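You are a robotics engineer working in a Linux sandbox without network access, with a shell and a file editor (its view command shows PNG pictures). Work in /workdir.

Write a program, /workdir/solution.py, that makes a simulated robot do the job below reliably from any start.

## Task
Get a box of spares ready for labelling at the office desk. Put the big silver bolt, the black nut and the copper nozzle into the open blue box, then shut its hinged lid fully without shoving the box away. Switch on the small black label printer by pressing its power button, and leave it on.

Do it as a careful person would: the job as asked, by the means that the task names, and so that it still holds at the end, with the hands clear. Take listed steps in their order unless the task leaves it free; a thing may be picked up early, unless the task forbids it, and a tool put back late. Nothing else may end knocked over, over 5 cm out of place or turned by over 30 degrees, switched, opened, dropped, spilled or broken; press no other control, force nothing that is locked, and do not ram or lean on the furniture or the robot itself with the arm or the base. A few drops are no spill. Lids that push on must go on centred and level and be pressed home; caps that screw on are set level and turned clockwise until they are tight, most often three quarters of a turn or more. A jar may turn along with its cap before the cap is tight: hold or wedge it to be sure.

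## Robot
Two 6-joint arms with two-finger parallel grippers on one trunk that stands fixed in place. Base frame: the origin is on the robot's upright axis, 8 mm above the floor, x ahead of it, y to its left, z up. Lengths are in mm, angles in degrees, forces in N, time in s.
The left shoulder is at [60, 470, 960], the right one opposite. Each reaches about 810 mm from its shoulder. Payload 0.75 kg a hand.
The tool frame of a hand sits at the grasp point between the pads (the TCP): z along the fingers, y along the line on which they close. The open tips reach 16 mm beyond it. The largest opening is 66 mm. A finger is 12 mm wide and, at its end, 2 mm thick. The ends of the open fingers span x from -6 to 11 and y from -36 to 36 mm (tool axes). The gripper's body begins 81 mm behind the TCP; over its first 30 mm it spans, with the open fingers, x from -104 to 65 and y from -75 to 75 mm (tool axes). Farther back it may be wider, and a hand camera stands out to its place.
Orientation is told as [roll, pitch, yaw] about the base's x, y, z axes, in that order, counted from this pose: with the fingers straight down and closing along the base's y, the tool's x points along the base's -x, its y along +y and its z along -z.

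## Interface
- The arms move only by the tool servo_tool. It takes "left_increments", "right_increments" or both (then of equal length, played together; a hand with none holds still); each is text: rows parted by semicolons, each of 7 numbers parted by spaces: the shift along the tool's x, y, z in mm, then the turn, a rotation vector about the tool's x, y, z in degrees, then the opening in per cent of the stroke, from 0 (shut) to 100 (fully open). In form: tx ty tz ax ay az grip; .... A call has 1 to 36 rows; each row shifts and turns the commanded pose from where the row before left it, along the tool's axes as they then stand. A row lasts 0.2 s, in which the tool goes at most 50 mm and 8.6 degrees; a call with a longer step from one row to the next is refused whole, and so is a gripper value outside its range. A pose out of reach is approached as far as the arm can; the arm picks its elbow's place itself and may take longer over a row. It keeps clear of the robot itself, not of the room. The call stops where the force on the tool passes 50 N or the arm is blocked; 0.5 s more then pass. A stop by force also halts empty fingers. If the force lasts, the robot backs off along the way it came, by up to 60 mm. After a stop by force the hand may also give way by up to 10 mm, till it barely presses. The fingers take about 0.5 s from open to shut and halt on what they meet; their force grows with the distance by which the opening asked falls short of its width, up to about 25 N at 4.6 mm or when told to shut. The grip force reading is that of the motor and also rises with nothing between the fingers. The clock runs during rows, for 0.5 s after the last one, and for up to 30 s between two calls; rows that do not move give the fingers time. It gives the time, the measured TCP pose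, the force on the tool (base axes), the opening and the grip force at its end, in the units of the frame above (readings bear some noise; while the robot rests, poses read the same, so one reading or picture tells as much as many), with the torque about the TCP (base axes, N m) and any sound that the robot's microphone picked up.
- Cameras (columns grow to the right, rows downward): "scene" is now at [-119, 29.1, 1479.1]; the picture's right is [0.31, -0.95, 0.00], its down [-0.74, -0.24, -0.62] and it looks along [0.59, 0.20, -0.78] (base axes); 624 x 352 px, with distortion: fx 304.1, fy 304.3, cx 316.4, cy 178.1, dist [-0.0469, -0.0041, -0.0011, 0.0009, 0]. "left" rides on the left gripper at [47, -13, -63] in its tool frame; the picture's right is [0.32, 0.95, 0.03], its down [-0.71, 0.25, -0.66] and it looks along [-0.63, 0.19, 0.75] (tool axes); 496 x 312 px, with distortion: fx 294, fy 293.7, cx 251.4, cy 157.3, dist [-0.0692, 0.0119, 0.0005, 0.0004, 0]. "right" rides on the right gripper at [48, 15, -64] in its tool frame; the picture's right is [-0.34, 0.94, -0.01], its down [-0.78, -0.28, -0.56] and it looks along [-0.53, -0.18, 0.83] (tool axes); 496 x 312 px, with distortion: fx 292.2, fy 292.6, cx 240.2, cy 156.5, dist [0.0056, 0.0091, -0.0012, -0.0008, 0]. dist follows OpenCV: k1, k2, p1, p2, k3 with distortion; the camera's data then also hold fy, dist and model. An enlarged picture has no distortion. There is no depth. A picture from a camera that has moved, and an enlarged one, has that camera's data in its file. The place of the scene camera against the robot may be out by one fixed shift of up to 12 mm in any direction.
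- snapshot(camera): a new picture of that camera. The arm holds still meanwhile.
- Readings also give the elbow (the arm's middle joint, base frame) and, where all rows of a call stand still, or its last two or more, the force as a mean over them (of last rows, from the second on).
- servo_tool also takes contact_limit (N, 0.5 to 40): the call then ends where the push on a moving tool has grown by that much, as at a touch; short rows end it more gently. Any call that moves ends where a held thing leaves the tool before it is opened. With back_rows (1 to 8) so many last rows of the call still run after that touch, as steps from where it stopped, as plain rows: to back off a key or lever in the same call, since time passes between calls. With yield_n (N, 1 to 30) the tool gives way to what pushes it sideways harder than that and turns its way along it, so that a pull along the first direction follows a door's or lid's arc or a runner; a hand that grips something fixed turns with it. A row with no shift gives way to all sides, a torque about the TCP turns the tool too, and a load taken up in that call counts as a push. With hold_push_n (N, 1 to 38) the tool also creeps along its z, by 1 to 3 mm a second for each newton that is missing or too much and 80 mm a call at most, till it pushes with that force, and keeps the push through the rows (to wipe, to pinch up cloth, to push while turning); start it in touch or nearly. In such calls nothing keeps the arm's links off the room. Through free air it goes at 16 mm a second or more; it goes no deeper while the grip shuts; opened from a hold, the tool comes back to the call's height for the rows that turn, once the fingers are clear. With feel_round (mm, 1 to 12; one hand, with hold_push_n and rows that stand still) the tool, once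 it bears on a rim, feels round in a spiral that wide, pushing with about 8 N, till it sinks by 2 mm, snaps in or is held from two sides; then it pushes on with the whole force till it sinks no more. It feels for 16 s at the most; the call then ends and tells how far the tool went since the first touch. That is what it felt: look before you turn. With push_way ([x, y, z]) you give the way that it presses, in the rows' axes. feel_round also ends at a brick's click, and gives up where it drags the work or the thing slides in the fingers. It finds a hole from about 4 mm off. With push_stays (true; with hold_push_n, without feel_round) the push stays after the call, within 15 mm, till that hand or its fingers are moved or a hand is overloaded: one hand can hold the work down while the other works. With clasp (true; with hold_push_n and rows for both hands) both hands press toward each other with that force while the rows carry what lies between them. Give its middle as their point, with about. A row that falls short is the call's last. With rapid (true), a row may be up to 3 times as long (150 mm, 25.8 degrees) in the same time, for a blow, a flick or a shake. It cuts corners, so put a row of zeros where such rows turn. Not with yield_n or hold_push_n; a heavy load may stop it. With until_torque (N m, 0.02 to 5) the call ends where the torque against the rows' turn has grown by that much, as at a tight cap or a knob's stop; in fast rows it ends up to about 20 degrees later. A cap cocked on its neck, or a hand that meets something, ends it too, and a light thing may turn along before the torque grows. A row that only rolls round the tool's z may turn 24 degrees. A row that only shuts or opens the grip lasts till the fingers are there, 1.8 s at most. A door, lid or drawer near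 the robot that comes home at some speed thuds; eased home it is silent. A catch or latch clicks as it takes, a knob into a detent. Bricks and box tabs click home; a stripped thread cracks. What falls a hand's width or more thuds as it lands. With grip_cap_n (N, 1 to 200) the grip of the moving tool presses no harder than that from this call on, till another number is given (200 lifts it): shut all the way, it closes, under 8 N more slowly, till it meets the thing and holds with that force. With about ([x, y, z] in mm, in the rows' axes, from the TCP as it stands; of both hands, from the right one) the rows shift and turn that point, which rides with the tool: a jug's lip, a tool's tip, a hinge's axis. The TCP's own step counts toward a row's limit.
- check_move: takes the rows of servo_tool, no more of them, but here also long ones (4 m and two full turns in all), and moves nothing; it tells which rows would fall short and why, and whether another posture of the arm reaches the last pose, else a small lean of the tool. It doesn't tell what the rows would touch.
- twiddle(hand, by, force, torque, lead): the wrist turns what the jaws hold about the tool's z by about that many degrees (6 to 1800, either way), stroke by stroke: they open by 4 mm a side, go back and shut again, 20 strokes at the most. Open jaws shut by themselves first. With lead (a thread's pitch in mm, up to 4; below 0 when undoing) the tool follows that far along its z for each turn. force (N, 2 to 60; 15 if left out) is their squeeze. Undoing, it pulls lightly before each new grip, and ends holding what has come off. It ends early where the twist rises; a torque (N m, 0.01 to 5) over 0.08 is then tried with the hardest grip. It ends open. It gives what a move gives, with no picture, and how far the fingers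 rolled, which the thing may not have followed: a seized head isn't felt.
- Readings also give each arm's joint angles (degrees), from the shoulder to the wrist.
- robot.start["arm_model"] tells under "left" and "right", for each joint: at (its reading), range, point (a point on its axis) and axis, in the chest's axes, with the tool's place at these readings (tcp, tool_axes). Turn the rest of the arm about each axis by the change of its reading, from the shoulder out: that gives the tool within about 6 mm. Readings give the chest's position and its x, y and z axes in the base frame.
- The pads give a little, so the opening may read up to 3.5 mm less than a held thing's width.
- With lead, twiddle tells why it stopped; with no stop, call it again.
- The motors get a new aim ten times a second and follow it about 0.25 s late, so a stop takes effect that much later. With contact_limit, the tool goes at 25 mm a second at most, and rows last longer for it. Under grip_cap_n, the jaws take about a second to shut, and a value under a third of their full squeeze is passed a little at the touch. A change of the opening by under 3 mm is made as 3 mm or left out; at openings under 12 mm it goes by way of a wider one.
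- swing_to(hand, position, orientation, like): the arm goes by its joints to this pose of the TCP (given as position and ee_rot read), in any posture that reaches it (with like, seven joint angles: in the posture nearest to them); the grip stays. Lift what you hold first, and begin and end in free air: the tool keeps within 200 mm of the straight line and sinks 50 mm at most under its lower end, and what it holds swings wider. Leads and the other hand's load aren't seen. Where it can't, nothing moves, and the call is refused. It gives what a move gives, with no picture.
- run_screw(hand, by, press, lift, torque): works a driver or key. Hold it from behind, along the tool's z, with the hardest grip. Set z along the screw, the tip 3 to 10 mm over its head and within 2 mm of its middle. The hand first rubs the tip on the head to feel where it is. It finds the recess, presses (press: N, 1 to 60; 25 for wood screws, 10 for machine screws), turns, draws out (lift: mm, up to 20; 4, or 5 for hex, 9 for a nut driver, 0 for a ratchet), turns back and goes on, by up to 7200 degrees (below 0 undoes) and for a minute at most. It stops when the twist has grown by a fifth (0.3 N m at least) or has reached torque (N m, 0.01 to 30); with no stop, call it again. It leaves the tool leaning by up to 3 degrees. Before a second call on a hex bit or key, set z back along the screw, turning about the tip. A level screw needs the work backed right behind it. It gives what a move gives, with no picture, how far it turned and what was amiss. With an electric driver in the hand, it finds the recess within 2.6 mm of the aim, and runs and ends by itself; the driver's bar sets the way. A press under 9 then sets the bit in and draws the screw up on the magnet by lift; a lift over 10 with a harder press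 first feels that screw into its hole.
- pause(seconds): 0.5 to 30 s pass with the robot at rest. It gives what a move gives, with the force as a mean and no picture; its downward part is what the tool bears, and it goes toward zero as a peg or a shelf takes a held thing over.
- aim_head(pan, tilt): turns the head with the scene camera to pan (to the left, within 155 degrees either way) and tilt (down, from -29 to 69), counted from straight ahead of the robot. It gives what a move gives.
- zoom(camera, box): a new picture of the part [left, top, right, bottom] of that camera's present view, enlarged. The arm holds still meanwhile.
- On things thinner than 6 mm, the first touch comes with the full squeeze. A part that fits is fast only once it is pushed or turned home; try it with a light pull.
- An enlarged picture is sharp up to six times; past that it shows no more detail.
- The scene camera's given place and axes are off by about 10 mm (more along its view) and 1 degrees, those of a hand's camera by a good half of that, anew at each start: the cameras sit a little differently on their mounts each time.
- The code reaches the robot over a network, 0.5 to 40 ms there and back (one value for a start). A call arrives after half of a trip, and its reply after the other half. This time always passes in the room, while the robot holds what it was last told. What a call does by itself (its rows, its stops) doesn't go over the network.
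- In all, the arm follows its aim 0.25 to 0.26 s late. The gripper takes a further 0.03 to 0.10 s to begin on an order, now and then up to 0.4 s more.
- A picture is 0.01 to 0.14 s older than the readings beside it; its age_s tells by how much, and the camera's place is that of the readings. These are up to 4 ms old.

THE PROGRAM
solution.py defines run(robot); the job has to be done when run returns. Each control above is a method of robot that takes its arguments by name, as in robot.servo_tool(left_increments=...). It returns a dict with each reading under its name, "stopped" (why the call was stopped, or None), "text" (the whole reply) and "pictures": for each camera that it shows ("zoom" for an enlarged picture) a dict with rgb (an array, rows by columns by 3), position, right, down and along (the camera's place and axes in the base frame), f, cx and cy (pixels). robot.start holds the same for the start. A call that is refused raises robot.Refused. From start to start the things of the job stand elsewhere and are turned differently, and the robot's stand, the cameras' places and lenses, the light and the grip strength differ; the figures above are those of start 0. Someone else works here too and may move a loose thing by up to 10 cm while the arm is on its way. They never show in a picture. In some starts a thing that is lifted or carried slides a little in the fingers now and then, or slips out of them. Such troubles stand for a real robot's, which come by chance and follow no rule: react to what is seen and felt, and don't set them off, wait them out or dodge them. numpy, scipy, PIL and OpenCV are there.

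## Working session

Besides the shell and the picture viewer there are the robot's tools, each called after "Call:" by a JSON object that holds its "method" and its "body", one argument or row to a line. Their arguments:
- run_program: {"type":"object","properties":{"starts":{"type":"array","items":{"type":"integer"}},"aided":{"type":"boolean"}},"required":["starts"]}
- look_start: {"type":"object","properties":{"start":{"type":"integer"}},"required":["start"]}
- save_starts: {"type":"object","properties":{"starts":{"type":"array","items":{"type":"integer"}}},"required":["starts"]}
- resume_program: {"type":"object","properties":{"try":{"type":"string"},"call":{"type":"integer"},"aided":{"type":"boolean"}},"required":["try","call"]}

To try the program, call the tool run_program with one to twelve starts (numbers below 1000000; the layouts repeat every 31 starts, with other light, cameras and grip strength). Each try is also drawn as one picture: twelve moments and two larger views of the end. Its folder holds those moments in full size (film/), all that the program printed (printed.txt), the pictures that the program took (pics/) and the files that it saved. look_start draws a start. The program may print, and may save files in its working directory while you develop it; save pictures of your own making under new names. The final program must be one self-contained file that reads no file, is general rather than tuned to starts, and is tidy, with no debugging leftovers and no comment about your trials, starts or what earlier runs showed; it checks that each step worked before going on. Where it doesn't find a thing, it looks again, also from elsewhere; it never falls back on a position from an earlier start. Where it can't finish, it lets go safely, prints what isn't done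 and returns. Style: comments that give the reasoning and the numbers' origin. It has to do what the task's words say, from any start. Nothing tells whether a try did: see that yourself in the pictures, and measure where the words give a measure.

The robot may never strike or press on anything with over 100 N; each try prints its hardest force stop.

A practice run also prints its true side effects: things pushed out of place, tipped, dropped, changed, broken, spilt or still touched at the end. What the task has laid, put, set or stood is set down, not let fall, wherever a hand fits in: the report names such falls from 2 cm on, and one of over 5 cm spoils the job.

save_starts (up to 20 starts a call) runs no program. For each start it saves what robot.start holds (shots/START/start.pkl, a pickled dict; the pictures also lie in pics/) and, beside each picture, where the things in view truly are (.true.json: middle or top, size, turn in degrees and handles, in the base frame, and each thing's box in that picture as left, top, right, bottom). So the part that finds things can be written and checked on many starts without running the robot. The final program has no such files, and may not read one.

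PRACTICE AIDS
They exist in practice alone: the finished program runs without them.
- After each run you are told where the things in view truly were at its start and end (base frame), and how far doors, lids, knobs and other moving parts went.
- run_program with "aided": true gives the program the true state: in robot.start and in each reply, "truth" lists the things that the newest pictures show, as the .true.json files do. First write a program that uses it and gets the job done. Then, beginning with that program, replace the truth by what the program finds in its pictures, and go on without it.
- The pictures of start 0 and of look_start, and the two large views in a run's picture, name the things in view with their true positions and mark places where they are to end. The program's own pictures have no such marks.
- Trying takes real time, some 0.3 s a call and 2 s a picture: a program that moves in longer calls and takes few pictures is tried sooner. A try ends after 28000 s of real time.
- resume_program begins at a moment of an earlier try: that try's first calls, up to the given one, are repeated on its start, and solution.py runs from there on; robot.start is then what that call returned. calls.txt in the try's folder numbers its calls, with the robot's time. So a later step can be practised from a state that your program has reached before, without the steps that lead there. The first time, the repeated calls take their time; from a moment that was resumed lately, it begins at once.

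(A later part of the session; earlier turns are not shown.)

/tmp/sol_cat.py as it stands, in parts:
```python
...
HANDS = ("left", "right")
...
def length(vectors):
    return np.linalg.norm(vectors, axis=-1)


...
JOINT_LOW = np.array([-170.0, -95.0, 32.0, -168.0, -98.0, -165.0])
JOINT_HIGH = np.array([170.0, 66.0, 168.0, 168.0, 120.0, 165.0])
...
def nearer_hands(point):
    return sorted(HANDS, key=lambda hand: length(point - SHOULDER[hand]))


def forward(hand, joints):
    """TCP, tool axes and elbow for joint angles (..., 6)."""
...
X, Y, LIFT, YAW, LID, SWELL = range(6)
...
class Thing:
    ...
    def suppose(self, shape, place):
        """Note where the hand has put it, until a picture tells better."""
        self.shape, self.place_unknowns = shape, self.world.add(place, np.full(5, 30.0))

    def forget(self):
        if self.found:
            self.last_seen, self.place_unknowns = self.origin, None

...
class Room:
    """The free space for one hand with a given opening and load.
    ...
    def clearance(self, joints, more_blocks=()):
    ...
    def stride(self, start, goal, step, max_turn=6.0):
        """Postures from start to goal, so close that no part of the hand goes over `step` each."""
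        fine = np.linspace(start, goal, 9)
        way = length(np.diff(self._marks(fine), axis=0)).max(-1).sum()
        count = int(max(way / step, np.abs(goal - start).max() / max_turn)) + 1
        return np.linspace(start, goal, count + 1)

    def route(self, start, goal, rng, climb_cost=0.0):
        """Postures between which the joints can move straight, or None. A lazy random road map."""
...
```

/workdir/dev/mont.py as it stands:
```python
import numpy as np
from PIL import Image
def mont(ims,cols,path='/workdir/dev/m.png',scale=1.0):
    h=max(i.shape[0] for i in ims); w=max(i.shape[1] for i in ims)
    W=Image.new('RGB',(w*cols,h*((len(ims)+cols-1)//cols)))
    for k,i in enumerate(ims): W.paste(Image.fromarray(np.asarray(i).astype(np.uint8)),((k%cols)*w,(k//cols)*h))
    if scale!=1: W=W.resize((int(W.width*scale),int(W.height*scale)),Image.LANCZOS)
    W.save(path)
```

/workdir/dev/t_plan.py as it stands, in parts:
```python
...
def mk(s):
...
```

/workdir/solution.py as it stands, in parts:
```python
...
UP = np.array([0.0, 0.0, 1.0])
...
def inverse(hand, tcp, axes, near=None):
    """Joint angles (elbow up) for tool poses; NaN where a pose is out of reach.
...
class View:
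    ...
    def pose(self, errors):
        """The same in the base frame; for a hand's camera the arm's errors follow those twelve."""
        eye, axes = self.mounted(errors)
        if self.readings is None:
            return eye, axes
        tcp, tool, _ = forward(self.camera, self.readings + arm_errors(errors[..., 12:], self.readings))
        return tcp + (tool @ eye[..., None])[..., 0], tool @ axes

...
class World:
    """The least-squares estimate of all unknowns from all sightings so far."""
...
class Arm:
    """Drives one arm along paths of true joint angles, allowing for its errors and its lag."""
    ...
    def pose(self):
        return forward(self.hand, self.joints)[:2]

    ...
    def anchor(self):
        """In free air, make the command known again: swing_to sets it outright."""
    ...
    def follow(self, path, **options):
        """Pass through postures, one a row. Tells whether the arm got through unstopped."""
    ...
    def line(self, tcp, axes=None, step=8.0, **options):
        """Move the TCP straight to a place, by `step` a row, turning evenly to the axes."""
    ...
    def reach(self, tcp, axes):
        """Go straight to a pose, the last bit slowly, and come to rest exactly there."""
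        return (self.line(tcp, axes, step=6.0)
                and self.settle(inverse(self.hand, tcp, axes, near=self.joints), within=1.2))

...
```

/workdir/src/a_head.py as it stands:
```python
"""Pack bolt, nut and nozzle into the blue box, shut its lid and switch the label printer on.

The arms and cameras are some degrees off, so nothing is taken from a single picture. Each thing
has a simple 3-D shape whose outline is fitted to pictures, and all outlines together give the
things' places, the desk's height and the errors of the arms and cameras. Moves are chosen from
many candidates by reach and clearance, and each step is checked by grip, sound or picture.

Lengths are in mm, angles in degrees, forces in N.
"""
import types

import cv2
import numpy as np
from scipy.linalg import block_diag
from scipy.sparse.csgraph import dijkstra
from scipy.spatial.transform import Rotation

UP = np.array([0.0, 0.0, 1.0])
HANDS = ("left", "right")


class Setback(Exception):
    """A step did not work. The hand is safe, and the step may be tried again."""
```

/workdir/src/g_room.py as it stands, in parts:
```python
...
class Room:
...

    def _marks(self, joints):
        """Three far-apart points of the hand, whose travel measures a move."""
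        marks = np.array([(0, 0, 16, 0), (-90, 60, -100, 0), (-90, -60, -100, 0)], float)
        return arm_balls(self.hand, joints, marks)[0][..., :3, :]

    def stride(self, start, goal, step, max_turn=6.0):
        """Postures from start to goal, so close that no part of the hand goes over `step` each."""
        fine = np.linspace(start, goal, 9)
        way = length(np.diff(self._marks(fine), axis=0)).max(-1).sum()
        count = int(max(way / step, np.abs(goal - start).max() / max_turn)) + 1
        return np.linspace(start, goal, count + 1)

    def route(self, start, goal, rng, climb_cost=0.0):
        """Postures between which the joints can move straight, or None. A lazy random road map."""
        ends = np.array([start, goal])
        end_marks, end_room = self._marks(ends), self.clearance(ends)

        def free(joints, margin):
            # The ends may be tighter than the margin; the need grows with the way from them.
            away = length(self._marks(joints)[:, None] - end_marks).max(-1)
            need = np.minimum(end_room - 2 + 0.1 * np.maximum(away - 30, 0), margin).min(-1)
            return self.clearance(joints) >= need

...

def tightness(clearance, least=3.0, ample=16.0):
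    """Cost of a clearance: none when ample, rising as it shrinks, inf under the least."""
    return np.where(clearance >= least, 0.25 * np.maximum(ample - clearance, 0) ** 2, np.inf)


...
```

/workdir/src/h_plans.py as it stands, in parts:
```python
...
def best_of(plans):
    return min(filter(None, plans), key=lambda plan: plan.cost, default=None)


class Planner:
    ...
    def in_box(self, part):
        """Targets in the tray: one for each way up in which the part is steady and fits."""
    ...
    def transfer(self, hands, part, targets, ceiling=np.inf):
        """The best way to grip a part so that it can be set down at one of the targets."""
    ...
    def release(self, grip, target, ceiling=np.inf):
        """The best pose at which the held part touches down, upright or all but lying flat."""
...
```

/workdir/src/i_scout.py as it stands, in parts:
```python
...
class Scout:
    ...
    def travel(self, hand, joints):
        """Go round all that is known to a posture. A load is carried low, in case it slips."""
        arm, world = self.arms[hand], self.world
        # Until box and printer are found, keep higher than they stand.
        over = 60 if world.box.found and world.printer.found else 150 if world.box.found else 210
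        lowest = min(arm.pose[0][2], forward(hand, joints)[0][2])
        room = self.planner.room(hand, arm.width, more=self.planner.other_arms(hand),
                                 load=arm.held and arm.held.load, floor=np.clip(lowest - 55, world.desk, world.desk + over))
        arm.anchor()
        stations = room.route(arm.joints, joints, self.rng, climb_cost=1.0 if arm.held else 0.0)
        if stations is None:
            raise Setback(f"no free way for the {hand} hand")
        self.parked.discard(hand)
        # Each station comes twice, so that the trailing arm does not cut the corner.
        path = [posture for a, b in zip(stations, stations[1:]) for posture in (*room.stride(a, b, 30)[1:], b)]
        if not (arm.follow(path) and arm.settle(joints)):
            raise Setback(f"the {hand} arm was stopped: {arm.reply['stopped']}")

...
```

```bash
cd /workdir; ls runs/015_start16; grep -n "switch_on" runs/015_start16/log.txt; awk '$1>=205 && $1<=245' runs/015_start16/log.txt | cut -c1-200 | head -90
```

```text
calls.txt
film
film.png
log.txt
marks.pkl
pics
printed.txt
solution.py
148:178   282 switch_on
200:237   360   SETBACK in switch_on the printer's lamp is dark
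201:237   360 switch_on
249:270   387   SETBACK in switch_on the printer's lamp is dark
250:270   387 switch_on
206   333     + printer  R v1.00 m0.95 d0.98 c0.60 z0.4 [674 -57 754 257   0] s0.997 tied err [-1.6 -3.   4.3]
206   333     lamp False 0.0
207   335     grip right 0.0
211   339       at [-6.1  4.5 -0.3] F [-10.6 -12.6   6.5]
212   340       at [-4.6  2.5  0.9] F [ 13.7  21.9 -12.3]
213   340       at [-5.3  0.8  0.6] F [3.9 5.5 1.4]
213   340     reach True [559.1 -66.1 840.5] off [ 0.6 -0.5  0.6] F [3.9 5.5 1.4]
214   341       at [-5.3  0.5  0.7] F [-3.6 -5.6  4. ]
215   342       at [-4.3 -0.7 -1.4] F [-12.5 -19.7   7.6]
216   342       at [-2.4  0.5 -0.5] F [-14.3 -20.    8.3]
217   343       at [-1.1  1.2  0.4] F [ -9.8 -11.7   6.8]
218   344       at [-0.2  0.6  0.9] F [-5.7 -6.2  5.4]
219   345       at [0.6 0.3 0.6] F [-15.8 -19.1   8.6]
220   346       at [ 0.5  0.4 -0.6] F [-14.  -15.8   8.5]
221   346       at [ 0.5  0.4 -0.6] F [-14.2 -16.5   7.8]
222   347       at [0.7 0.9 0.3] F [-13.8 -12.9   6.9]
222   347    TRUTH label printer power button [584.0, -70.0, 833.0] -> [584.0, -70.0, 833.0] yaw None tilt None 0.2
223   348       at [ 1.3  0.2 -0.9] F [-9.8 -5.9  5.9]
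223   348    TRUTH label printer power button [584.0, -70.0, 833.0] -> [584.0, -70.0, 833.0] yaw None tilt None 0.3
224   348       at [ 1.4  0.5 -1.1] F [-8.8 -2.1  5.1]
224   348    TRUTH label printer power button [584.0, -70.0, 833.0] -> [584.0, -70.0, 833.0] yaw None tilt None 0.5
225   349       at [ 1.4  0.8 -1.3] F [-15.2 -11.    6.4]
225   349    TRUTH label printer power button [584.0, -70.0, 833.0] -> [587.0, -71.0, 836.0] yaw None tilt None 0.4
225   349    TRUTH label printer [676.0, -54.0, 815.0] -> [679.0, -54.0, 816.0] yaw -102.0 tilt 1 
226   350       at [ 4.6 -0.   2.3] F [-10.   -6.1  -4.6]
226   350    TRUTH label printer power button [587.0, -71.0, 836.0] -> [588.0, -72.0, 833.0] yaw None tilt None 0.5
227   351       at [ 5.  -0.4 -1.2] F [-8.8 -4.9  6.2]
227   351    TRUTH label printer power button [588.0, -72.0, 833.0] -> [590.0, -72.0, 835.0] yaw None tilt None 0.2
227   351    TRUTH label printer [680.0, -54.0, 815.0] -> [682.0, -55.0, 816.0] yaw -101.0 tilt 1 
228   352       at [ 7.8 -1.8  0.6] F [-9.8 -5.4 -4.7]
228   352    TRUTH label printer power button [590.0, -72.0, 835.0] -> [591.0, -73.0, 835.0] yaw None tilt None 0.4
229   352       at [ 8.6 -2.6  0.9] F [-10.6  -6.5  -5.3]
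229   352    TRUTH label printer power button [591.0, -73.0, 835.0] -> [593.0, -74.0, 833.0] yaw None tilt None 0.2
229   352    TRUTH label printer [683.0, -55.0, 816.0] -> [685.0, -55.0, 815.0] yaw -100.0 tilt 0 
230   353       at [ 9.8 -2.5 -0.9] F [-18.1 -18.6   6.7]
230   353    TRUTH label printer power button [593.0, -74.0, 833.0] -> [592.0, -74.0, 833.0] yaw None tilt None -0.0
231   354       at [-22.2   4.7  -0.5] F [ 14.6  21.7 -11.9]
231   354     pressed False
231   354 inspect right printer 
237   360     + printer  R v1.00 m0.95 d0.98 c0.63 z0.4 [683 -58 754 259   0] s0.997 new err [-2.  -2.8  4.2]
237   360     lamp False 0.0
237   360   SETBACK in switch_on the printer's lamp is dark
237   360 switch_on
237   360 inspect right printer 
240   362     + printer  R v1.00 m0.95 d0.98 c0.61 z0.4 [683 -58 754 259   0] s0.997 tied err [-2.1 -2.8  4.2]
240   362     lamp False 0.0
241   363     grip right 0.0
245   367       at [-5.8  3.1  0.3] F [-15.7 -19.2   8.2]
```

```bash
cd /workdir && cat > dev/x_jab.py <<'EOF'
import numpy as np
from scipy.spatial.transform import Rotation
def run(robot):
    np.set_printoptions(precision=1, suppress=True)
    r = robot.start
    A = Rotation.from_euler('xyz', r['right_ee_rot'], degrees=True).as_matrix() @ np.diag([-1., 1, -1])
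    push = np.array([0.978, -0.208, 0]); up = np.array([0, 0, 1.])
    p0 = np.array(r['right_position']) + 5.4 * push
    def go(steps, **k):
        return robot.servo_tool(right_increments=';'.join('%.3f %.3f %.3f 0 0 0 0' % tuple(s @ A) for s in steps), **k)
    def truth(r):
        t = {x['name']: x for x in r['truth']}
        return t['label printer'], t['label printer power button']
    r = go([-10 * push])
    at = -16
    base = np.array(truth(r)[1]['centre'], float)
    for depth, speed, down, dwell in ((3, 100, 0, 1), (5, 100, 0, 1), (7, 100, 0, 1), (7, 100, 0, 0), (9, 100, 0, 0), (7, 50, 0, 1), (7, 30, 0, 1), (7, 30, 0.5, 1), (9, 100, 0, 1), (12, 100, 0, 0)):
        n = max(1, round((depth - at) / (0.2 * speed)))
        d = push - down * up
        r = go([-at * down * up, 0 * up])
        r = go([(depth - at) / n * d] * n + [0 * up] * dwell + [-(depth - at) * push + depth * down * up])
        pr, bt = truth(r)
        moved = np.array(bt['centre'], float) - base; base += moved
        print(depth, speed, down, dwell, r['heard'], r['stopped'], 'moved', moved, 'yaw', pr['yaw'], 'tcp', np.array(r['right_position']) - p0)
        p0 += moved
        r = go([moved - 6 * push, 6 * push])
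EOF
cp dev/x_jab.py solution.py
```

```text
(no output)
```

Call:
{"method": "resume_program", "body": {
  "try": "015_start16",
  "call": 213,
  "aided": true
}}

```text
start 16: the program crashed; ended at 343 s after 3 calls; force stops 0; side effects: none; picture: runs/016_start16/film.png
truly, at the start (base frame, mm): hex bolt middle [369.0, 2.0, 765.0], turned -67.0 degrees; lunch box middle [498.0, 174.0, 770.0], turned 153.0 degrees; hex nut middle [282.0, 235.0, 758.0], turned -85.0 degrees; gas nozzle middle [436.0, -11.0, 781.0], turned 45.0 degrees; lunch box lid middle [450.0, 81.0, 853.0], turned to 105.0 degrees (shut 0.0, open 105.0); label printer power button middle [584.0, -70.0, 833.0], slid to -0.0 (shut 0.0, open 2.0); label printer middle [676.0, -54.0, 815.0], turned -102.0 degrees; stack of paper middle [470.0, 574.0, 762.0], turned -135.0 degrees; delivery note middle [175.0, 380.0, 751.0], its own corners [[47.0, 376.0, 750.0], [135.0, 258.0, 750.0], [303.0, 384.0, 750.0], [215.0, 502.0, 750.0]], 100% lying open
truly, at the end (base frame, mm): lunch box middle [497.0, 174.0, 770.0], turned 153.0 degrees; lunch box lid middle [498.0, 176.0, 813.0], turned to -0.0 degrees (shut 0.0, open 105.0); label printer power button middle [584.0, -70.0, 833.0], slid to -0.0 (shut 0.0, open 2.0); label printer middle [676.0, -54.0, 815.0], turned -102.0 degrees; shop drawing middle [748.0, 315.0, 750.0], its own corners [[929.0, 299.0, 750.0], [702.0, 491.0, 750.0], [567.0, 330.0, 750.0], [793.0, 139.0, 750.0]], 100% lying open
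truly, parts that move: lunch box lid turns from 0 (shut) to 105 (open) degrees: 105 at the start, -0 to 105 on the way, -0 at the end; label printer power button slides from 0 (shut) to 2 (open) mm: -0 at the start, -0 to -0 on the way, -0 at the end
Traceback (most recent call last):
  File "solution.py", line 24, in run
    print(depth, speed, down, dwell, r['heard'], r['stopped'], 'moved', moved, 'yaw', pr['yaw'], 'tcp', np.array(r['right_position']) - p0)
                                     ~^^^^^^^^^
KeyError: 'heard'
```

```bash
cd /workdir && sed -i "s/r\['heard'\]/r.get('heard')/" dev/x_jab.py && cp dev/x_jab.py solution.py
```

```text
(no output)
```

Call:
{"method": "resume_program", "body": {
  "try": "015_start16",
  "call": 213,
  "aided": true
}}

```text
start 16: the program ran to its end; ended at 372 s after 31 calls; force stops 0; side effects: none; picture: runs/017_start16/film.png
truly, at the start (base frame, mm): hex bolt middle [369.0, 2.0, 765.0], turned -67.0 degrees; lunch box middle [498.0, 174.0, 770.0], turned 153.0 degrees; hex nut middle [282.0, 235.0, 758.0], turned -85.0 degrees; gas nozzle middle [436.0, -11.0, 781.0], turned 45.0 degrees; lunch box lid middle [450.0, 81.0, 853.0], turned to 105.0 degrees (shut 0.0, open 105.0); label printer power button middle [584.0, -70.0, 833.0], slid to -0.0 (shut 0.0, open 2.0); label printer middle [676.0, -54.0, 815.0], turned -102.0 degrees; stack of paper middle [470.0, 574.0, 762.0], turned -135.0 degrees; delivery note middle [175.0, 380.0, 751.0], its own corners [[47.0, 376.0, 750.0], [135.0, 258.0, 750.0], [303.0, 384.0, 750.0], [215.0, 502.0, 750.0]], 100% lying open
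truly, at the end (base frame, mm): lunch box middle [497.0, 174.0, 770.0], turned 153.0 degrees; lunch box lid middle [498.0, 176.0, 813.0], turned to -0.0 degrees (shut 0.0, open 105.0); label printer middle [678.0, -54.0, 815.0], turned -102.0 degrees; shop drawing middle [748.0, 315.0, 750.0], its own corners [[929.0, 299.0, 750.0], [702.0, 491.0, 750.0], [567.0, 330.0, 750.0], [793.0, 139.0, 750.0]], 100% lying open
truly, parts that move: lunch box lid turns from 0 (shut) to 105 (open) degrees: 105 at the start, -0 to 105 on the way, -0 at the end; label printer power button slides from 0 (shut) to 2 (open) mm: -0 at the start, -0 to -0 on the way, -0 at the end
3 100 0 1 None None moved [0. 0. 0.] yaw -102.0 tcp [-16.4   2.7 -10. ]
5 100 0 1 None None moved [0. 0. 0.] yaw -102.0 tcp [-15.6   2.  -12.9]
7 100 0 1 None None moved [0. 0. 0.] yaw -102.0 tcp [-16.8   0.8 -17.3]
7 100 0 0 None None moved [0. 0. 0.] yaw -102.0 tcp [-17.9  -1.5 -20.8]
9 100 0 0 None None moved [0. 0. 0.] yaw -102.0 tcp [-16.2   1.9 -15.6]
7 50 0 1 None None moved [1. 1. 0.] yaw -102.0 tcp [-15.7  -1.6 -19.9]
7 30 0 1 None None moved [0. 0. 0.] yaw -102.0 tcp [-16.2   0.9 -16.4]
7 30 0.5 1 None None moved [0. 0. 0.] yaw -102.0 tcp [-18.5  -2.5 -25.4]
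9 100 0 1 None None moved [0. 0. 0.] yaw -102.0 tcp [-18.6  -0.5 -23.4]
12 100 0 0 None None moved [0. 0. 0.] yaw -102.0 tcp [-15.6   3.2 -16.4]
```

```bash
cd /workdir && cat > dev/x_jab.py <<'EOF'

def run(robot):
    np.set_printoptions(precision=1, suppress=True)
    w = World(); w.values[w.arm_terms['right']] = 0
    arm = Arm(robot, w, 'right'); arm.opening = 0.0
    push = np.array([0.978, -0.208, 0])
    tcp, axes = arm.pose; tcp = tcp + 5.4 * push
    arm.heading = np.sign(inverse('right', tcp, axes, near=arm.joints) - arm.joints)
    arm.anchor()
    def truth(r):
        t = {x['name']: x for x in r['truth']}
        return t['label printer'], t['label printer power button']
    base = np.array(truth(robot.start)[1]['centre'], float)
    def J(p): return inverse('right', p, axes, near=arm.joints)
    for depth, run_up, down, dwell in ((4, 6, 0, 1), (6, 6, 0, 1), (8, 6, 0, 1), (10, 6, 0, 1), (8, 6, 0, 0), (11, 6, 0, 0), (4, 18, 0, 1), (6, 18, 0, 1), (8, 18, 0, 1), (8, 18, 0, 0), (11, 18, 0, 0), (6, 6, 0.5, 1)):
        arm.line(tcp - 30 * push, axes)
        arm.reach(tcp - run_up * push, axes)
        off = arm.pose[0] - tcp
        arm.sounds.clear()
        arm.follow([J(tcp + depth * (push - down * UP))] * (1 + dwell) + [J(tcp - 20 * push)])
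        pr, bt = truth(arm.reply)
        moved = np.array(bt['centre'], float) - base; base += moved; tcp += moved
        print(depth, run_up, down, dwell, arm.sounds, 'moved', moved, 'yaw', pr['yaw'], 'off', off)
EOF
cat src/[a-h]_*.py dev/x_jab.py > solution.py
```

```text
(no output)
```

Call:
{"method": "resume_program", "body": {
  "try": "015_start16",
  "call": 213,
  "aided": true
}}

```text
start 16: the program ran to its end; ended at 401 s after 65 calls; force stops 0; side effects: none; picture: runs/018_start16/film.png
truly, at the start (base frame, mm): hex bolt middle [369.0, 2.0, 765.0], turned -67.0 degrees; lunch box middle [498.0, 174.0, 770.0], turned 153.0 degrees; hex nut middle [282.0, 235.0, 758.0], turned -85.0 degrees; gas nozzle middle [436.0, -11.0, 781.0], turned 45.0 degrees; lunch box lid middle [450.0, 81.0, 853.0], turned to 105.0 degrees (shut 0.0, open 105.0); label printer power button middle [584.0, -70.0, 833.0], slid to -0.0 (shut 0.0, open 2.0); label printer middle [676.0, -54.0, 815.0], turned -102.0 degrees; stack of paper middle [470.0, 574.0, 762.0], turned -135.0 degrees; delivery note middle [175.0, 380.0, 751.0], its own corners [[47.0, 376.0, 750.0], [135.0, 258.0, 750.0], [303.0, 384.0, 750.0], [215.0, 502.0, 750.0]], 100% lying open
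truly, at the end (base frame, mm): lunch box middle [497.0, 174.0, 770.0], turned 153.0 degrees; lunch box lid middle [498.0, 176.0, 813.0], turned to -0.0 degrees (shut 0.0, open 105.0); label printer power button middle [587.0, -68.0, 833.0], slid to -0.0 (shut 0.0, open 2.0); label printer middle [680.0, -53.0, 815.0], turned -103.0 degrees; shop drawing middle [748.0, 315.0, 750.0], its own corners [[929.0, 299.0, 750.0], [702.0, 491.0, 750.0], [567.0, 330.0, 750.0], [793.0, 139.0, 750.0]], 100% lying open
truly, parts that move: lunch box lid turns from 0 (shut) to 105 (open) degrees: 105 at the start, -0 to 105 on the way, -0 at the end; label printer power button slides from 0 (shut) to 2 (open) mm: -0 at the start, -0 to -0 on the way, -0 at the end
4 6 0 1 [] moved [0. 0. 0.] yaw -102.0 off [-5.9  0.4 -0.6]
6 6 0 1 [] moved [0. 0. 0.] yaw -102.0 off [-6.6 -1.6  0.8]
8 6 0 1 ['click'] moved [0. 0. 0.] yaw -102.0 off [-5.4  0.9 -1.9]
10 6 0 1 [] moved [2. 1. 0.] yaw -102.0 off [-6.3  1.6  0.7]
8 6 0 0 [] moved [0. 0. 0.] yaw -102.0 off [-5.3  1.2  2.1]
11 6 0 0 [] moved [0. 0. 0.] yaw -102.0 off [-6.5  1.8  0.1]
4 18 0 1 [] moved [0. 0. 0.] yaw -102.0 off [-17.4   4.4   0. ]
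6 18 0 1 ['click'] moved [1. 0. 0.] yaw -102.0 off [-18.    3.1  -0.2]
8 18 0 1 ['click'] moved [0. 0. 0.] yaw -102.0 off [-19.4   4.4  -0.2]
8 18 0 0 [] moved [0. 0. 0.] yaw -102.0 off [-17.7   1.3  -2.5]
11 18 0 0 [] moved [0. 0. 0.] yaw -102.0 off [-17.8   4.5   0.1]
6 6 0.5 1 [] moved [0. 1. 0.] yaw -103.0 off [-6.5  3.3 -0.8]
```

```bash
cd /workdir && sed -i 's/for depth, run_up, down, dwell in .*/for depth, run_up, down, dwell in [(d, 18, 0, 1) for d in (8, 8, 10, 10, 10, 12, 12, 12, 14, 14, 17, 20)] + [(d, 25, 0, 1) for d in (8, 10, 12, 15)]:/' dev/x_jab.py && cat src/[a-h]_*.py dev/x_jab.py > solution.py
```

```text
(no output)
```

Call:
{"method": "resume_program", "body": {
  "try": "015_start16",
  "call": 213,
  "aided": true
}}

```text
start 16: the program ran to its end; ended at 404 s after 68 calls; force stops 0; side effects: labeller power is still touched; picture: runs/019_start16/film.png
truly, at the start (base frame, mm): hex bolt middle [369.0, 2.0, 765.0], turned -67.0 degrees; lunch box middle [498.0, 174.0, 770.0], turned 153.0 degrees; hex nut middle [282.0, 235.0, 758.0], turned -85.0 degrees; gas nozzle middle [436.0, -11.0, 781.0], turned 45.0 degrees; lunch box lid middle [450.0, 81.0, 853.0], turned to 105.0 degrees (shut 0.0, open 105.0); label printer power button middle [584.0, -70.0, 833.0], slid to -0.0 (shut 0.0, open 2.0); label printer middle [676.0, -54.0, 815.0], turned -102.0 degrees; stack of paper middle [470.0, 574.0, 762.0], turned -135.0 degrees; delivery note middle [175.0, 380.0, 751.0], its own corners [[47.0, 376.0, 750.0], [135.0, 258.0, 750.0], [303.0, 384.0, 750.0], [215.0, 502.0, 750.0]], 100% lying open
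truly, at the end (base frame, mm): lunch box middle [497.0, 174.0, 770.0], turned 153.0 degrees; lunch box lid middle [498.0, 176.0, 813.0], turned to -0.0 degrees (shut 0.0, open 105.0); label printer power button middle [624.0, -65.0, 833.0], slid to 0.7 (shut 0.0, open 2.0); label printer middle [716.0, -48.0, 815.0], turned -102.0 degrees; shop drawing middle [748.0, 315.0, 750.0], its own corners [[929.0, 299.0, 750.0], [702.0, 491.0, 750.0], [567.0, 330.0, 750.0], [793.0, 139.0, 750.0]], 100% lying open; clipboard middle [1007.0, -235.0, 759.0], turned 125.0 degrees
truly, parts that move: lunch box lid turns from 0 (shut) to 105 (open) degrees: 105 at the start, -0 to 105 on the way, -0 at the end; label printer power button slides from 0 (shut) to 2 (open) mm: -0 at the start, -0 to 0.7 on the way, 0.7 at the end
8 18 0 1 ['click'] moved [1. 0. 0.] yaw -102.0 off [-18.2   3.6   0.3]
8 18 0 1 [] moved [2. 0. 0.] yaw -102.0 off [-17.4   4.7   0.1]
10 18 0 1 ['click'] moved [3. 0. 0.] yaw -102.0 off [-18.    3.8   0.9]
10 18 0 1 ['click'] moved [1. 0. 0.] yaw -102.0 off [-17.1   4.6  -0.3]
10 18 0 1 [] moved [3. 0. 0.] yaw -102.0 off [-17.6   3.4   0.6]
12 18 0 1 ['click'] moved [3. 0. 0.] yaw -102.0 off [-17.    3.9  -0.5]
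12 18 0 1 ['click'] moved [2. 1. 0.] yaw -102.0 off [-17.2   3.6   0. ]
12 18 0 1 [] moved [3. 1. 0.] yaw -102.0 off [-18.3   3.5  -0.5]
14 18 0 1 ['click'] moved [3. 1. 0.] yaw -102.0 off [-17.5   4.5  -0.6]
14 18 0 1 ['click'] moved [2. 1. 0.] yaw -102.0 off [-18.1   3.   -0.4]
17 18 0 1 [] moved [3. 2. 0.] yaw -103.0 off [-17.    3.6   0.4]
20 18 0 1 ['click'] moved [ 7. -2.  0.] yaw -102.0 off [-17.1   4.1   0.9]
8 25 0 1 ['click'] moved [1. 0. 0.] yaw -102.0 off [-25.    4.9  -0.9]
10 25 0 1 ['click'] moved [2. 1. 0.] yaw -102.0 off [-24.3   5.3  -1. ]
12 25 0 1 [] moved [3. 0. 0.] yaw -102.0 off [-24.6   5.1   0.8]
15 25 0 1 [] moved [1. 0. 0.] yaw -102.0 off [-25.2   2.7  -2.1]
```

```bash
cd /workdir && python - <<'EOF'
s=open('dev/x_jab.py').read()
import re
s=re.sub(r'for depth, run_up, down, dwell in .*', 'for depth, run_up, down, dwell in [(9, 18, 0.5, 1)]*5+[(7, 18, 0.5, 3)]*5+[(7, 18, 0.9, 3)]*5+[(9, 18, 0.9, 1)]*5:', s)
s=s.replace("arm.line(tcp - 30 * push, axes)","d = push - down * UP\n        arm.line(tcp - 28 * d, axes)").replace("arm.reach(tcp - run_up * push, axes)","arm.reach(tcp - run_up * d, axes)")
open('dev/x_jab.py','w').write(s)
EOF
cat src/[a-h]_*.py dev/x_jab.py > solution.py
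```

```text
(no output)
```

Call:
{"method": "resume_program", "body": {
  "try": "015_start16",
  "call": 213,
  "aided": true
}}

```text
start 16: the program ran to its end; ended at 448 s after 104 calls; force stops 0; side effects: none; picture: runs/020_start16/film.png
truly, at the start (base frame, mm): hex bolt middle [369.0, 2.0, 765.0], turned -67.0 degrees; lunch box middle [498.0, 174.0, 770.0], turned 153.0 degrees; hex nut middle [282.0, 235.0, 758.0], turned -85.0 degrees; gas nozzle middle [436.0, -11.0, 781.0], turned 45.0 degrees; lunch box lid middle [450.0, 81.0, 853.0], turned to 105.0 degrees (shut 0.0, open 105.0); label printer power button middle [584.0, -70.0, 833.0], slid to -0.0 (shut 0.0, open 2.0); label printer middle [676.0, -54.0, 815.0], turned -102.0 degrees; stack of paper middle [470.0, 574.0, 762.0], turned -135.0 degrees; delivery note middle [175.0, 380.0, 751.0], its own corners [[47.0, 376.0, 750.0], [135.0, 258.0, 750.0], [303.0, 384.0, 750.0], [215.0, 502.0, 750.0]], 100% lying open
truly, at the end (base frame, mm): lunch box middle [497.0, 174.0, 770.0], turned 153.0 degrees; lunch box lid middle [498.0, 176.0, 813.0], turned to -0.0 degrees (shut 0.0, open 105.0); label printer power button middle [602.0, -65.0, 833.0], slid to -0.0 (shut 0.0, open 2.0); label printer middle [695.0, -51.0, 815.0], turned -103.0 degrees; shop drawing middle [748.0, 315.0, 750.0], its own corners [[929.0, 299.0, 750.0], [702.0, 491.0, 750.0], [567.0, 330.0, 750.0], [793.0, 139.0, 750.0]], 100% lying open
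truly, parts that move: lunch box lid turns from 0 (shut) to 105 (open) degrees: 105 at the start, -0 to 105 on the way, -0 at the end; label printer power button slides from 0 (shut) to 2 (open) mm: -0 at the start, -0 to -0 on the way, -0 at the end
9 18 0.5 1 ['click'] moved [1. 0. 0.] yaw -102.0 off [-17.3   3.8   9. ]
9 18 0.5 1 [] moved [1. 0. 0.] yaw -102.0 off [-18.1   4.    9.5]
9 18 0.5 1 ['click'] moved [0. 0. 0.] yaw -102.0 off [-16.4   5.1  10.9]
9 18 0.5 1 ['click'] moved [1. 1. 0.] yaw -102.0 off [-17.    3.5   9.2]
9 18 0.5 1 ['click'] moved [2. 0. 0.] yaw -102.0 off [-16.    3.7  12.4]
7 18 0.5 3 [] moved [1. 1. 0.] yaw -102.0 off [-16.9   4.    8.5]
7 18 0.5 3 ['click'] moved [0. 0. 0.] yaw -102.0 off [-18.1   4.9  10.5]
7 18 0.5 3 ['click'] moved [1. 0. 0.] yaw -102.0 off [-17.6   5.7  11.2]
7 18 0.5 3 ['click'] moved [0. 0. 0.] yaw -102.0 off [-20.    5.3   8.8]
7 18 0.5 3 ['click'] moved [1. 0. 0.] yaw -102.0 off [-17.5   5.8  10.1]
7 18 0.9 3 ['click'] moved [1. 1. 0.] yaw -103.0 off [-18.1   3.   16.1]
7 18 0.9 3 ['click'] moved [0. 0. 0.] yaw -103.0 off [-17.5   5.1  16.7]
7 18 0.9 3 [] moved [0. 0. 0.] yaw -103.0 off [-18.2   4.5  15.6]
7 18 0.9 3 ['click'] moved [1. 0. 0.] yaw -103.0 off [-18.    3.2  15.4]
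7 18 0.9 3 ['click'] moved [2. 1. 0.] yaw -103.0 off [-18.    3.2  16.5]
9 18 0.9 1 ['click'] moved [1. 0. 0.] yaw -103.0 off [-18.4   3.3  13.9]
9 18 0.9 1 ['click'] moved [1. 0. 0.] yaw -103.0 off [-18.    2.9  15. ]
9 18 0.9 1 ['click'] moved [3. 0. 0.] yaw -103.0 off [-17.1   3.7  15.3]
9 18 0.9 1 ['click'] moved [0. 0. 0.] yaw -103.0 off [-15.8   5.2  20.5]
9 18 0.9 1 ['click'] moved [1. 1. 0.] yaw -103.0 off [-16.8   3.3  16.7]
```

```bash
cd /workdir && cat dev/t_plan.py dev/common.py; ls dev; ls shots | wc -l
```

```text
import os; os.environ['OMP_NUM_THREADS']=os.environ['OPENBLAS_NUM_THREADS']='1'
from common import *
import json,time
from multiprocessing import Pool
def truth(s):
    T={}
    for k in [s]+[int(d) for d in os.listdir('/workdir/shots') if int(d)%31==s]:
        for c in ['scene','left','right']:
            for t in json.load(open(f'/workdir/shots/{k}/pics/000_{c}.true.json'))['things']: T.setdefault(t['name'],t)
    for f in RUNS:
        if int(f[23:26])%31==s:
            for n,t in load(f)['T'].items(): T.setdefault(n,t)
    if 'label printer' not in T and 'label printer power button' in T:
        b=T['label printer power button']; yaw=bearing(np.array(b['axis']))-90
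        T['label printer']=dict(yaw=yaw,centre=np.array(b['centre'])-turn(2,yaw)@[35.2,-87,0])
    return T
def mk(s):
    T=truth(s); w=World(); w.values[w.desk_unknown]=T['lunch box']['foot_top_z'][0]
    for th in w.things:
        t=T.get(NAMES[th.name])
        if t: th.suppose(th.shape,[*t['centre'][:2],0,t['yaw']+30*(th.name=='nut')+180*(th.name=='bolt'),105*(th is w.box)])
    for th in w.things:
        if th.found:
            w.sites.append(th.origin); z=T[NAMES[th.name]].get('size',[1,1,1])
            w.values[th.size_unknowns]={'box':(z[0]/210,1),'printer':(1,1),'bolt':(z[0]/93,1),'nut':(z[0]/33,1),'nozzle':(z[0]/22,z[2]/60/(z[0]/22))}[th.name]
    return w,Planner(w,{h:Plan(joints=np.array([0,-10,100,0,90,0.])) for h in HANDS})
def job(s):
    w,P=mk(s); out='%2d '%s
    for part in w.parts:
        if not part.found: out+=part.name+' ? | '; continue
        t0=time.process_time(); best=None
        tg=P.in_box(part); best=P.transfer(sorted(HANDS,key=lambda h:length(SHOULDER[h]-w.box.origin)),part,tg)
        if best:
            r=best.release; out+='%s %s c%.0f(%.0f) t%.0f/%.0f d%.0f'%(part.name[:3],best.hand[0],best.cost,r.cost,np.degrees(np.arccos(-best.axes[2,2])),np.degrees(np.arccos(-r.axes[2,2])),r.drop); part.suppose(r.shape,r.place); out+='' if r.shape.standing else 'L'
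        else: out+=part.name+' NONE'; part.place_unknowns=None
        out+=' %.0fs| '%(time.process_time()-t0)
    if not os.environ.get('ALL'): return out
    def pick(f): return min(filter(None,map(f,HANDS)),key=lambda p:p.cost,default=None)
    t0=time.process_time()
    p=pick(P.lid_sweep); out+='lid '+('%s c%.0f'%(p.hand[0],p.cost) if p else 'NONE')
    w.values[w.box.place_unknowns[LID]]=2
    p=pick(P.lid_press); out+='| prs '+('%s c%.0f %.0f'%(p.hand[0],p.cost,p.slant) if p else 'NONE')
    if w.printer.found: p=pick(P.button_press); out+='| btn '+('%s c%.0f %.0f'%(p.hand[0],p.cost,p.slant) if p else 'NONE')
    return out+' %.0fs'%(time.process_time()-t0)
if __name__=='__main__':
    with Pool(2) as p: print('\n'.join(p.map(job,[int(a) for a in sys.argv[1:]] or range(31),1)))
import glob,pickle,sys,numpy as np
np.set_printoptions(precision=2,suppress=True,linewidth=190)
_src=''.join(open(f).read() for f in sorted(glob.glob('/workdir/src/[a-y]_*.py')))
open('/tmp/sol_cat.py','w').write(_src)
exec(compile(_src,'/tmp/sol_cat.py','exec'))
from mont import mont
RUNS=sorted(glob.glob('/workdir/runs/01[234]_start*/d.pkl'))
def load(f): return pickle.load(open(f,'rb'))
NAMES={'box':'lunch box','printer':'label printer','bolt':'hex bolt','nut':'hex nut','nozzle':'gas nozzle'}
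def draw(view,sightings,up=1,values=None):
    im=cv2.resize(view.rgb.clip(0,255).astype(np.uint8),None,fx=up,fy=up,interpolation=cv2.INTER_CUBIC)
    for s in sightings:
        if not hasattr(s,'weights') or len(s.weights)!=len(s.points): continue
        px=s.edges+s.normals*s.misses(s.values)[:,None]
        for p,w in zip(px,s.weights/max(s.weights.max(),1e-9)):
            x,y=((p+.5)*up).astype(int); im[max(y-0,0):y+2,max(x-0,0):x+2]=(0,255,0) if w>0.1 else (255,0,255)
    return im
G.json
c_shapes_G.py
camerr.py
collect.py
colors.py
common.py
e1.py
e2.py
e3.py
e4.py
e5.py
evid.py
evid2.py
fit.py
gfit.py
lag.py
lamp.py
lib0.py
m.png
m0.png
m1.png
m2.png
mont.py
pnp.py
prof.py
show.py
summ.py
summ.txt
summ2.py
t_acc.py
t_det.py
t_det2.py
t_det3.py
t_fing.py
t_fing2.py
t_plan.py
t_scene.py
t_why.py
v1.py
v2.py
v3.py
v4.py
v5.py
v6.py
v7.py
v8.py
v9.py
x_jab.py
zdebug.py
40
```

```bash
cd /workdir && cat > dev/t_route.py <<'EOF'
from t_plan import *
def problems(s):
    w,P=mk(s); out=[]
    def add(tag,hand,a,b,opening,load=None):
        lowest=min(forward(hand,a)[0][2],forward(hand,b)[0][2])
        out.append((f'{s} {tag}',hand,w.blocks(),w.desk,list(w.sites),opening,load,np.clip(lowest-55,w.desk,w.desk+60),a,b))
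    park=np.array([-90,-12,95,0,95,0.])
    for part in w.parts:
        if not part.found: continue
        g=P.transfer(nearer_hands(w.box.origin),part,P.in_box(part))
        if not g: part.place_unknowns=None; continue
        add(part.name+' go',g.hand,park,g.hover,P.opening(part))
        part.forget()
        add(part.name+' carry',g.hand,g.hover,g.release.hover,part.shape.width,g.load)
        part.suppose(g.release.shape,g.release.place)
    p=best_of(map(P.lid_sweep,HANDS)); add('lid',p.hand,park,p.path[0],66)
    w.values[w.box.place_unknowns[LID]]=2
    if w.printer.found:
        p=best_of(map(P.button_press,HANDS))
        if p: add('btn',p.hand,park,p.hover,0)
    return out
def solve(pr):
    tag,hand,blocks,desk,sites,opening,load,floor,a,b=pr
    room=Room(hand,blocks,desk,sites,opening,load,floor); res=[]
    for seed in range(3):
        t0=time.process_time(); r=room.route(a,b,np.random.default_rng(seed),1.0*(load is not None)); t=time.process_time()-t0
        if r is None: res.append((t,np.nan,np.nan,np.nan)); continue
        path=np.vstack([room.stride(x,y,8) for x,y in zip(r,r[1:])]); p=forward(hand,path)[0]
        res.append((t,p[:,2].max()-desk,length(np.diff(p,axis=0)).sum(),room.clearance(path).min()-min(room.clearance(np.array([a,b])).min(),18)))
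    return tag,np.array(res)
if __name__=='__main__':
    with Pool(2) as p:
        if not os.path.exists('/tmp/routes.pkl'): pickle.dump(sum(p.map(problems,range(31),1),[]),open('/tmp/routes.pkl','wb'))
        R=p.map(solve,load('/tmp/routes.pkl'),1)
    for tag,r in R:
        if np.isnan(r).any() or r[:,0].max()>2 or ('carry' in tag and r[:,1].max()>200): print(tag,r.T.round(1).tolist())
    A=np.array([r for t,r in R]); C=np.array([r for t,r in R if 'carry' in t])
    print(len(R),'fails',np.isnan(A[...,1]).sum(),'mean',np.nanmean(A,(0,1)),'carry',np.nanmean(C,(0,1)))
EOF
cd dev && time python t_route.py
```

```text
1 bolt carry [[0.4, 0.4, 0.3], [276.8, 242.8, 241.7], [558.6, 583.8, 536.4], [1.7, 1.7, 0.5]]
1 nozzle carry [[0.3, 0.4, 3.7], [289.0, 259.7, nan], [651.9, 499.4, nan], [0.0, 0.0, nan]]
1 btn [[3.0, 0.8, 0.3], [360.5, 360.5, 360.5], [996.6, 986.6, 937.7], [0.0, 0.0, 0.0]]
3 lid [[2.2, 0.6, 0.6], [439.7, 435.5, 362.4], [1247.0, 1433.0, 1265.0], [2.6, 2.3, 2.6]]
3 btn [[6.5, 2.0, 6.5], [nan, 347.5, nan], [nan, 1036.6, nan], [nan, 0.0, nan]]
5 bolt carry [[0.1, 0.1, 0.0], [164.3, 171.1, 202.4], [449.3, 435.0, 423.1], [4.6, 0.9, 4.6]]
5 nut carry [[0.2, 0.3, 0.3], [192.1, 228.8, 186.3], [659.7, 500.1, 581.9], [0.2, 0.6, 0.6]]
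6 btn [[2.4, 0.5, 0.4], [350.5, 386.4, 350.5], [1164.9, 1271.0, 1188.0], [0.0, 0.0, 0.0]]
9 bolt carry [[0.3, 0.4, 3.5], [196.8, 260.8, nan], [690.6, 524.5, nan], [0.0, 0.0, nan]]
9 nut carry [[4.7, 4.6, 0.4], [nan, nan, 278.8], [nan, nan, 757.9], [nan, nan, 0.0]]
9 nozzle carry [[0.4, 4.8, 0.2], [229.5, nan, 190.4], [500.9, nan, 481.0], [0.0, nan, 0.0]]
11 lid [[6.2, 0.9, 6.1], [nan, 348.5, nan], [nan, 916.2, nan], [nan, -2.9, nan]]
12 bolt carry [[0.2, 0.2, 0.2], [208.7, 288.5, 191.9], [540.3, 552.9, 678.5], [2.0, 0.8, 5.6]]
12 nozzle carry [[3.7, 3.9, 0.3], [nan, nan, 241.7], [nan, nan, 566.7], [nan, nan, 0.0]]
14 btn [[4.2, 0.7, 1.0], [353.5, 353.5, 353.5], [1069.3, 1044.6, 1080.0], [0.0, 0.0, 0.0]]
15 nut carry [[4.1, 3.9, 4.0], [nan, nan, nan], [nan, nan, nan], [nan, nan, nan]]
16 bolt carry [[0.4, 0.4, 0.3], [273.0, 292.4, 239.6], [538.7, 542.0, 493.2], [8.2, 9.3, 5.6]]
16 nozzle carry [[4.0, 4.3, 0.2], [nan, nan, 150.1], [nan, nan, 625.9], [nan, nan, 0.0]]
16 btn [[2.4, 1.3, 0.5], [356.3, 352.5, 352.5], [1257.8, 1100.0, 1243.4], [0.0, 0.0, 0.0]]
18 nut carry [[0.4, 0.3, 0.3], [210.2, 209.2, 165.8], [491.5, 485.8, 520.6], [-1.1, -1.3, 0.0]]
21 btn [[6.2, 0.8, 5.5], [nan, 360.5, 360.5], [nan, 988.6, 963.2], [nan, 0.0, 0.0]]
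22 nut carry [[4.5, 1.4, 0.2], [nan, 151.5, 164.0], [nan, 480.4, 448.9], [nan, -0.0, -1.1]]
24 lid [[6.3, 6.2, 6.1], [nan, nan, nan], [nan, nan, nan], [nan, nan, nan]]
26 bolt carry [[3.8, 3.9, 0.3], [nan, nan, 296.7], [nan, nan, 607.3], [nan, nan, 0.7]]
26 nozzle carry [[0.3, 0.2, 0.3], [182.9, 289.9, 325.8], [653.3, 500.6, 549.7], [0.0, -0.9, 0.0]]
27 lid [[7.0, 6.8, 6.8], [nan, nan, nan], [nan, nan, nan], [nan, nan, nan]]
30 lid [[6.8, 6.6, 6.7], [nan, nan, nan], [nan, nan, nan], [nan, nan, nan]]
244 fails 29 mean [  0.31 270.12 666.76   4.32] carry [  0.28 126.62 294.45   2.35]
real	3m18.763s
user	6m26.588s
sys	0m2.033s
```

```bash
cd /workdir && python - <<'EOF'
s=open('src/g_room.py').read()
a=s.index("    def route(self"); b=s.index("def tightness")
new='''

class Route:
    """Finds a way between two postures, by growing a tree of free moves from each till they meet."""

    def __init__(self, room, start, goal, rng):
        self.room, self.ends, self.rng = room, np.array([start, goal]), rng
        self.end_marks, self.end_gaps = room.marks(self.ends), room.clearance(self.ends)
        self.margin = None

    def _advance(self, start, aim):
        """How far the straight move toward `aim` gets, and whether that is all the way."""
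        way = self.room.stride(start, aim, 10)
        # The ends may be tighter than the margin; the need grows with the distance from them.
        away = length(self.room.marks(way)[:, None] - self.end_marks).max(-1)
        need = np.minimum(self.end_gaps - 2 + 0.1 * np.maximum(away - 30, 0), self.margin).min(-1)
        barred = np.flatnonzero(self.room.clearance(way[1:]) < need[1:])
        return (way[int(0.8 * barred[0])], False) if len(barred) else (aim, True)

    def _grow(self):
        trees = [[[end]] for end in self.ends]  # a branch is the chain of postures from its root
        for count in range(500):
            # The aims scatter round the straight way, more of them above it than below.
            scatter = self.rng.normal(size=6) * [12, 12, 16, 14, 18, 25] + [0, -8, 0, 0, 8, 0]
            share = np.clip(self.rng.uniform(-0.5, 1.5), 0, 1)
            aim = [1 - share, share] @ self.ends + scatter * self.rng.uniform(0.3, 2.5)
            aim, chains = np.clip(aim, JOINT_LOW, JOINT_HIGH), {}
            for side in (count % 2, 1 - count % 2):
                nearest = np.argmin(length(np.array([chain[-1] for chain in trees[side]]) - aim))
                aim, met = self._advance(trees[side][nearest][-1], aim)
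                chains[side] = trees[side][nearest] + [aim]
                trees[side].append(chains[side])
            if met:
                return chains[0] + chains[1][-2::-1]
        return None

    def _taut(self, stations):
        """The same way backward, with its corners cut as far as they are free."""
        path = [stations[0]] + [posture for a, b in zip(stations, stations[1:])
                                for posture in self.room.stride(a, b, 40)[1:]]
        kept = [len(path) - 1]
        while kept[-1]:
            kept.append(next((k for k in range(kept[-1] - 1)
                              if self._advance(path[kept[-1]], path[k])[1]), kept[-1] - 1))
        return np.array(path)[kept]

    def _cost(self, stations):
        """Short ways are better, and low ones, in case a load slips."""
        marks = self.room.marks(np.vstack(np.linspace(stations[:-1], stations[1:], 5, axis=1)))
        return length(np.diff(marks, axis=0)).mean(-1).sum() + 2 * marks[:, 0, 2].max()

    def stations(self):
        """Postures between which the joints can move straight, or None."""
        for self.margin in (18, 13, 8):
            if self._advance(*self.ends)[1]:
                return self.ends
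            ways = [self._taut(self._taut(way)) for way in itertools.islice(iter(self._grow, None), 4)]
            if ways:
                return min(ways, key=self._cost)
        return None


'''
s=s[:a].rstrip('\n')+'\n'+new+s[b:]
s=s.replace("_marks(self, joints)","marks(self, joints)").replace("self._marks(fine)","self.marks(fine)")
open('src/g_room.py','w').write(s)
s=open('src/a_head.py').read().replace("import types","import itertools\nimport types"); open('src/a_head.py','w').write(s)
s=open('src/i_scout.py').read().replace("room.route(arm.joints, joints, self.rng, climb_cost=1.0 if arm.held else 0.0)","Route(room, arm.joints, joints, self.rng).stations()").replace('to a posture. A load is carried low, in case it slips."""','to a posture."""'); open('src/i_scout.py','w').write(s)
s=open('dev/t_route.py').read().replace("room.route(a,b,np.random.default_rng(seed),1.0*(load is not None))","Route(room,a,b,np.random.default_rng(seed)).stations()"); open('dev/t_route.py','w').write(s)
EOF
cd dev && time python t_route.py
```

```text
1 bolt carry [[0.4, 0.3, 0.3], [287.8, 371.7, 258.6], [512.8, 681.5, 560.6], [0.3, -0.3, 0.3]]
1 nozzle carry [[0.6, 0.5, 0.6], [263.6, 287.6, 256.3], [463.3, 480.8, 427.7], [0.0, 0.0, 0.0]]
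3 bolt carry [[0.2, 0.2, 0.2], [279.0, 195.5, 146.5], [449.5, 321.5, 265.4], [7.1, 2.2, 4.5]]
3 nozzle carry [[0.2, 0.3, 0.4], [122.9, 235.7, 296.7], [287.0, 470.8, 503.2], [0.0, 0.0, 0.0]]
3 lid [[1.7, 1.3, 2.3], [347.5, 530.6, 359.6], [1227.3, 1431.4, 1289.6], [0.3, 0.3, 0.1]]
3 btn [[4.3, 4.2, 3.7], [347.5, 347.5, 347.5], [1014.6, 1054.1, 1050.0], [0.0, 0.0, 0.0]]
5 nut carry [[0.3, 0.3, 0.3], [232.9, 209.8, 199.0], [426.7, 406.6, 433.2], [0.6, -0.3, -0.3]]
9 bolt carry [[0.5, 0.5, 0.4], [260.0, 240.5, 245.5], [557.7, 587.9, 519.8], [0.0, 0.0, 0.0]]
9 nut carry [[0.5, 0.6, 0.6], [256.6, 219.3, 380.6], [476.5, 501.2, 652.3], [0.0, 0.0, 0.0]]
9 nozzle carry [[0.5, 0.4, 0.4], [193.4, 184.1, 285.4], [349.3, 408.4, 457.1], [0.0, 0.0, -1.0]]
10 nut carry [[0.3, 0.2, 0.2], [250.0, 258.2, 156.7], [573.7, 555.5, 370.0], [-0.0, -0.2, 5.5]]
11 lid [[1.8, 3.8, 2.1], [815.8, 378.6, 796.5], [1497.0, 926.4, 1525.7], [7.9, 7.9, 1.9]]
12 bolt carry [[0.2, 0.1, 0.2], [200.5, 234.6, 239.0], [466.2, 508.7, 511.1], [0.2, 1.9, 0.3]]
12 nozzle carry [[0.2, 0.2, 0.2], [323.9, 254.3, 272.4], [537.3, 464.1, 471.9], [0.0, 0.0, 0.0]]
14 btn [[0.8, 1.6, 2.4], [353.5, 353.5, 353.5], [1046.4, 1056.8, 1060.0], [0.0, 0.0, 0.0]]
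15 bolt carry [[0.2, 0.2, 0.2], [211.4, 217.8, 232.5], [504.3, 483.6, 484.7], [2.5, 0.8, 2.2]]
15 nut carry [[0.5, 0.4, 0.4], [227.7, 260.7, 241.2], [392.3, 518.2, 421.5], [0.1, 0.4, 0.3]]
16 bolt carry [[0.2, 0.2, 0.2], [305.8, 301.2, 312.3], [548.6, 514.2, 526.6], [1.4, 0.2, 1.8]]
16 nozzle carry [[0.3, 0.2, 0.3], [339.5, 244.2, 239.5], [565.4, 420.5, 399.9], [0.0, 0.0, 0.0]]
17 nozzle carry [[0.4, 0.3, 0.2], [183.4, 204.0, 239.0], [413.5, 445.7, 500.0], [-0.4, 0.0, 0.0]]
18 nut carry [[0.9, 0.7, 0.7], [228.6, 245.9, 233.2], [466.4, 483.7, 496.8], [-1.9, -0.6, -2.1]]
21 nozzle carry [[0.5, 0.5, 0.4], [289.9, 287.2, 130.9], [457.6, 446.0, 270.7], [0.0, 0.0, -0.1]]
21 btn [[1.0, 2.5, 2.7], [360.5, 360.5, 360.5], [1016.1, 1015.5, 1012.3], [0.0, 0.0, 0.0]]
22 nut carry [[0.5, 0.4, 0.4], [232.7, 253.7, 233.7], [518.7, 525.9, 524.2], [-1.2, -0.7, -0.5]]
24 lid [[2.0, 4.3, 2.5], [873.9, 454.2, 797.0], [1773.5, 1094.6, 1544.1], [0.4, 8.5, -1.0]]
26 bolt carry [[0.3, 0.2, 0.4], [251.5, 324.5, 281.4], [458.4, 649.6, 511.7], [0.9, 5.8, 0.9]]
26 nut carry [[0.3, 0.3, 0.2], [182.4, 202.1, 193.4], [328.0, 385.3, 358.2], [0.2, 0.0, 3.1]]
26 nozzle carry [[0.2, 0.2, 0.2], [302.0, 302.0, 307.9], [529.2, 496.0, 496.7], [-1.1, -0.4, -1.0]]
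27 lid [[3.0, 3.7, 2.5], [713.9, 850.4, 818.4], [1386.1, 1614.8, 1580.3], [0.0, 0.0, 0.0]]
30 lid [[4.4, 5.2, 5.2], [851.5, 850.2, 871.3], [1747.1, 1772.2, 1761.1], [-1.6, -1.8, -1.1]]
244 fails 0 mean [  0.42 279.68 673.45   2.21] carry [  0.14 135.78 286.55   0.57]
real	2m41.833s
user	5m7.160s
sys	0m0.202s
```

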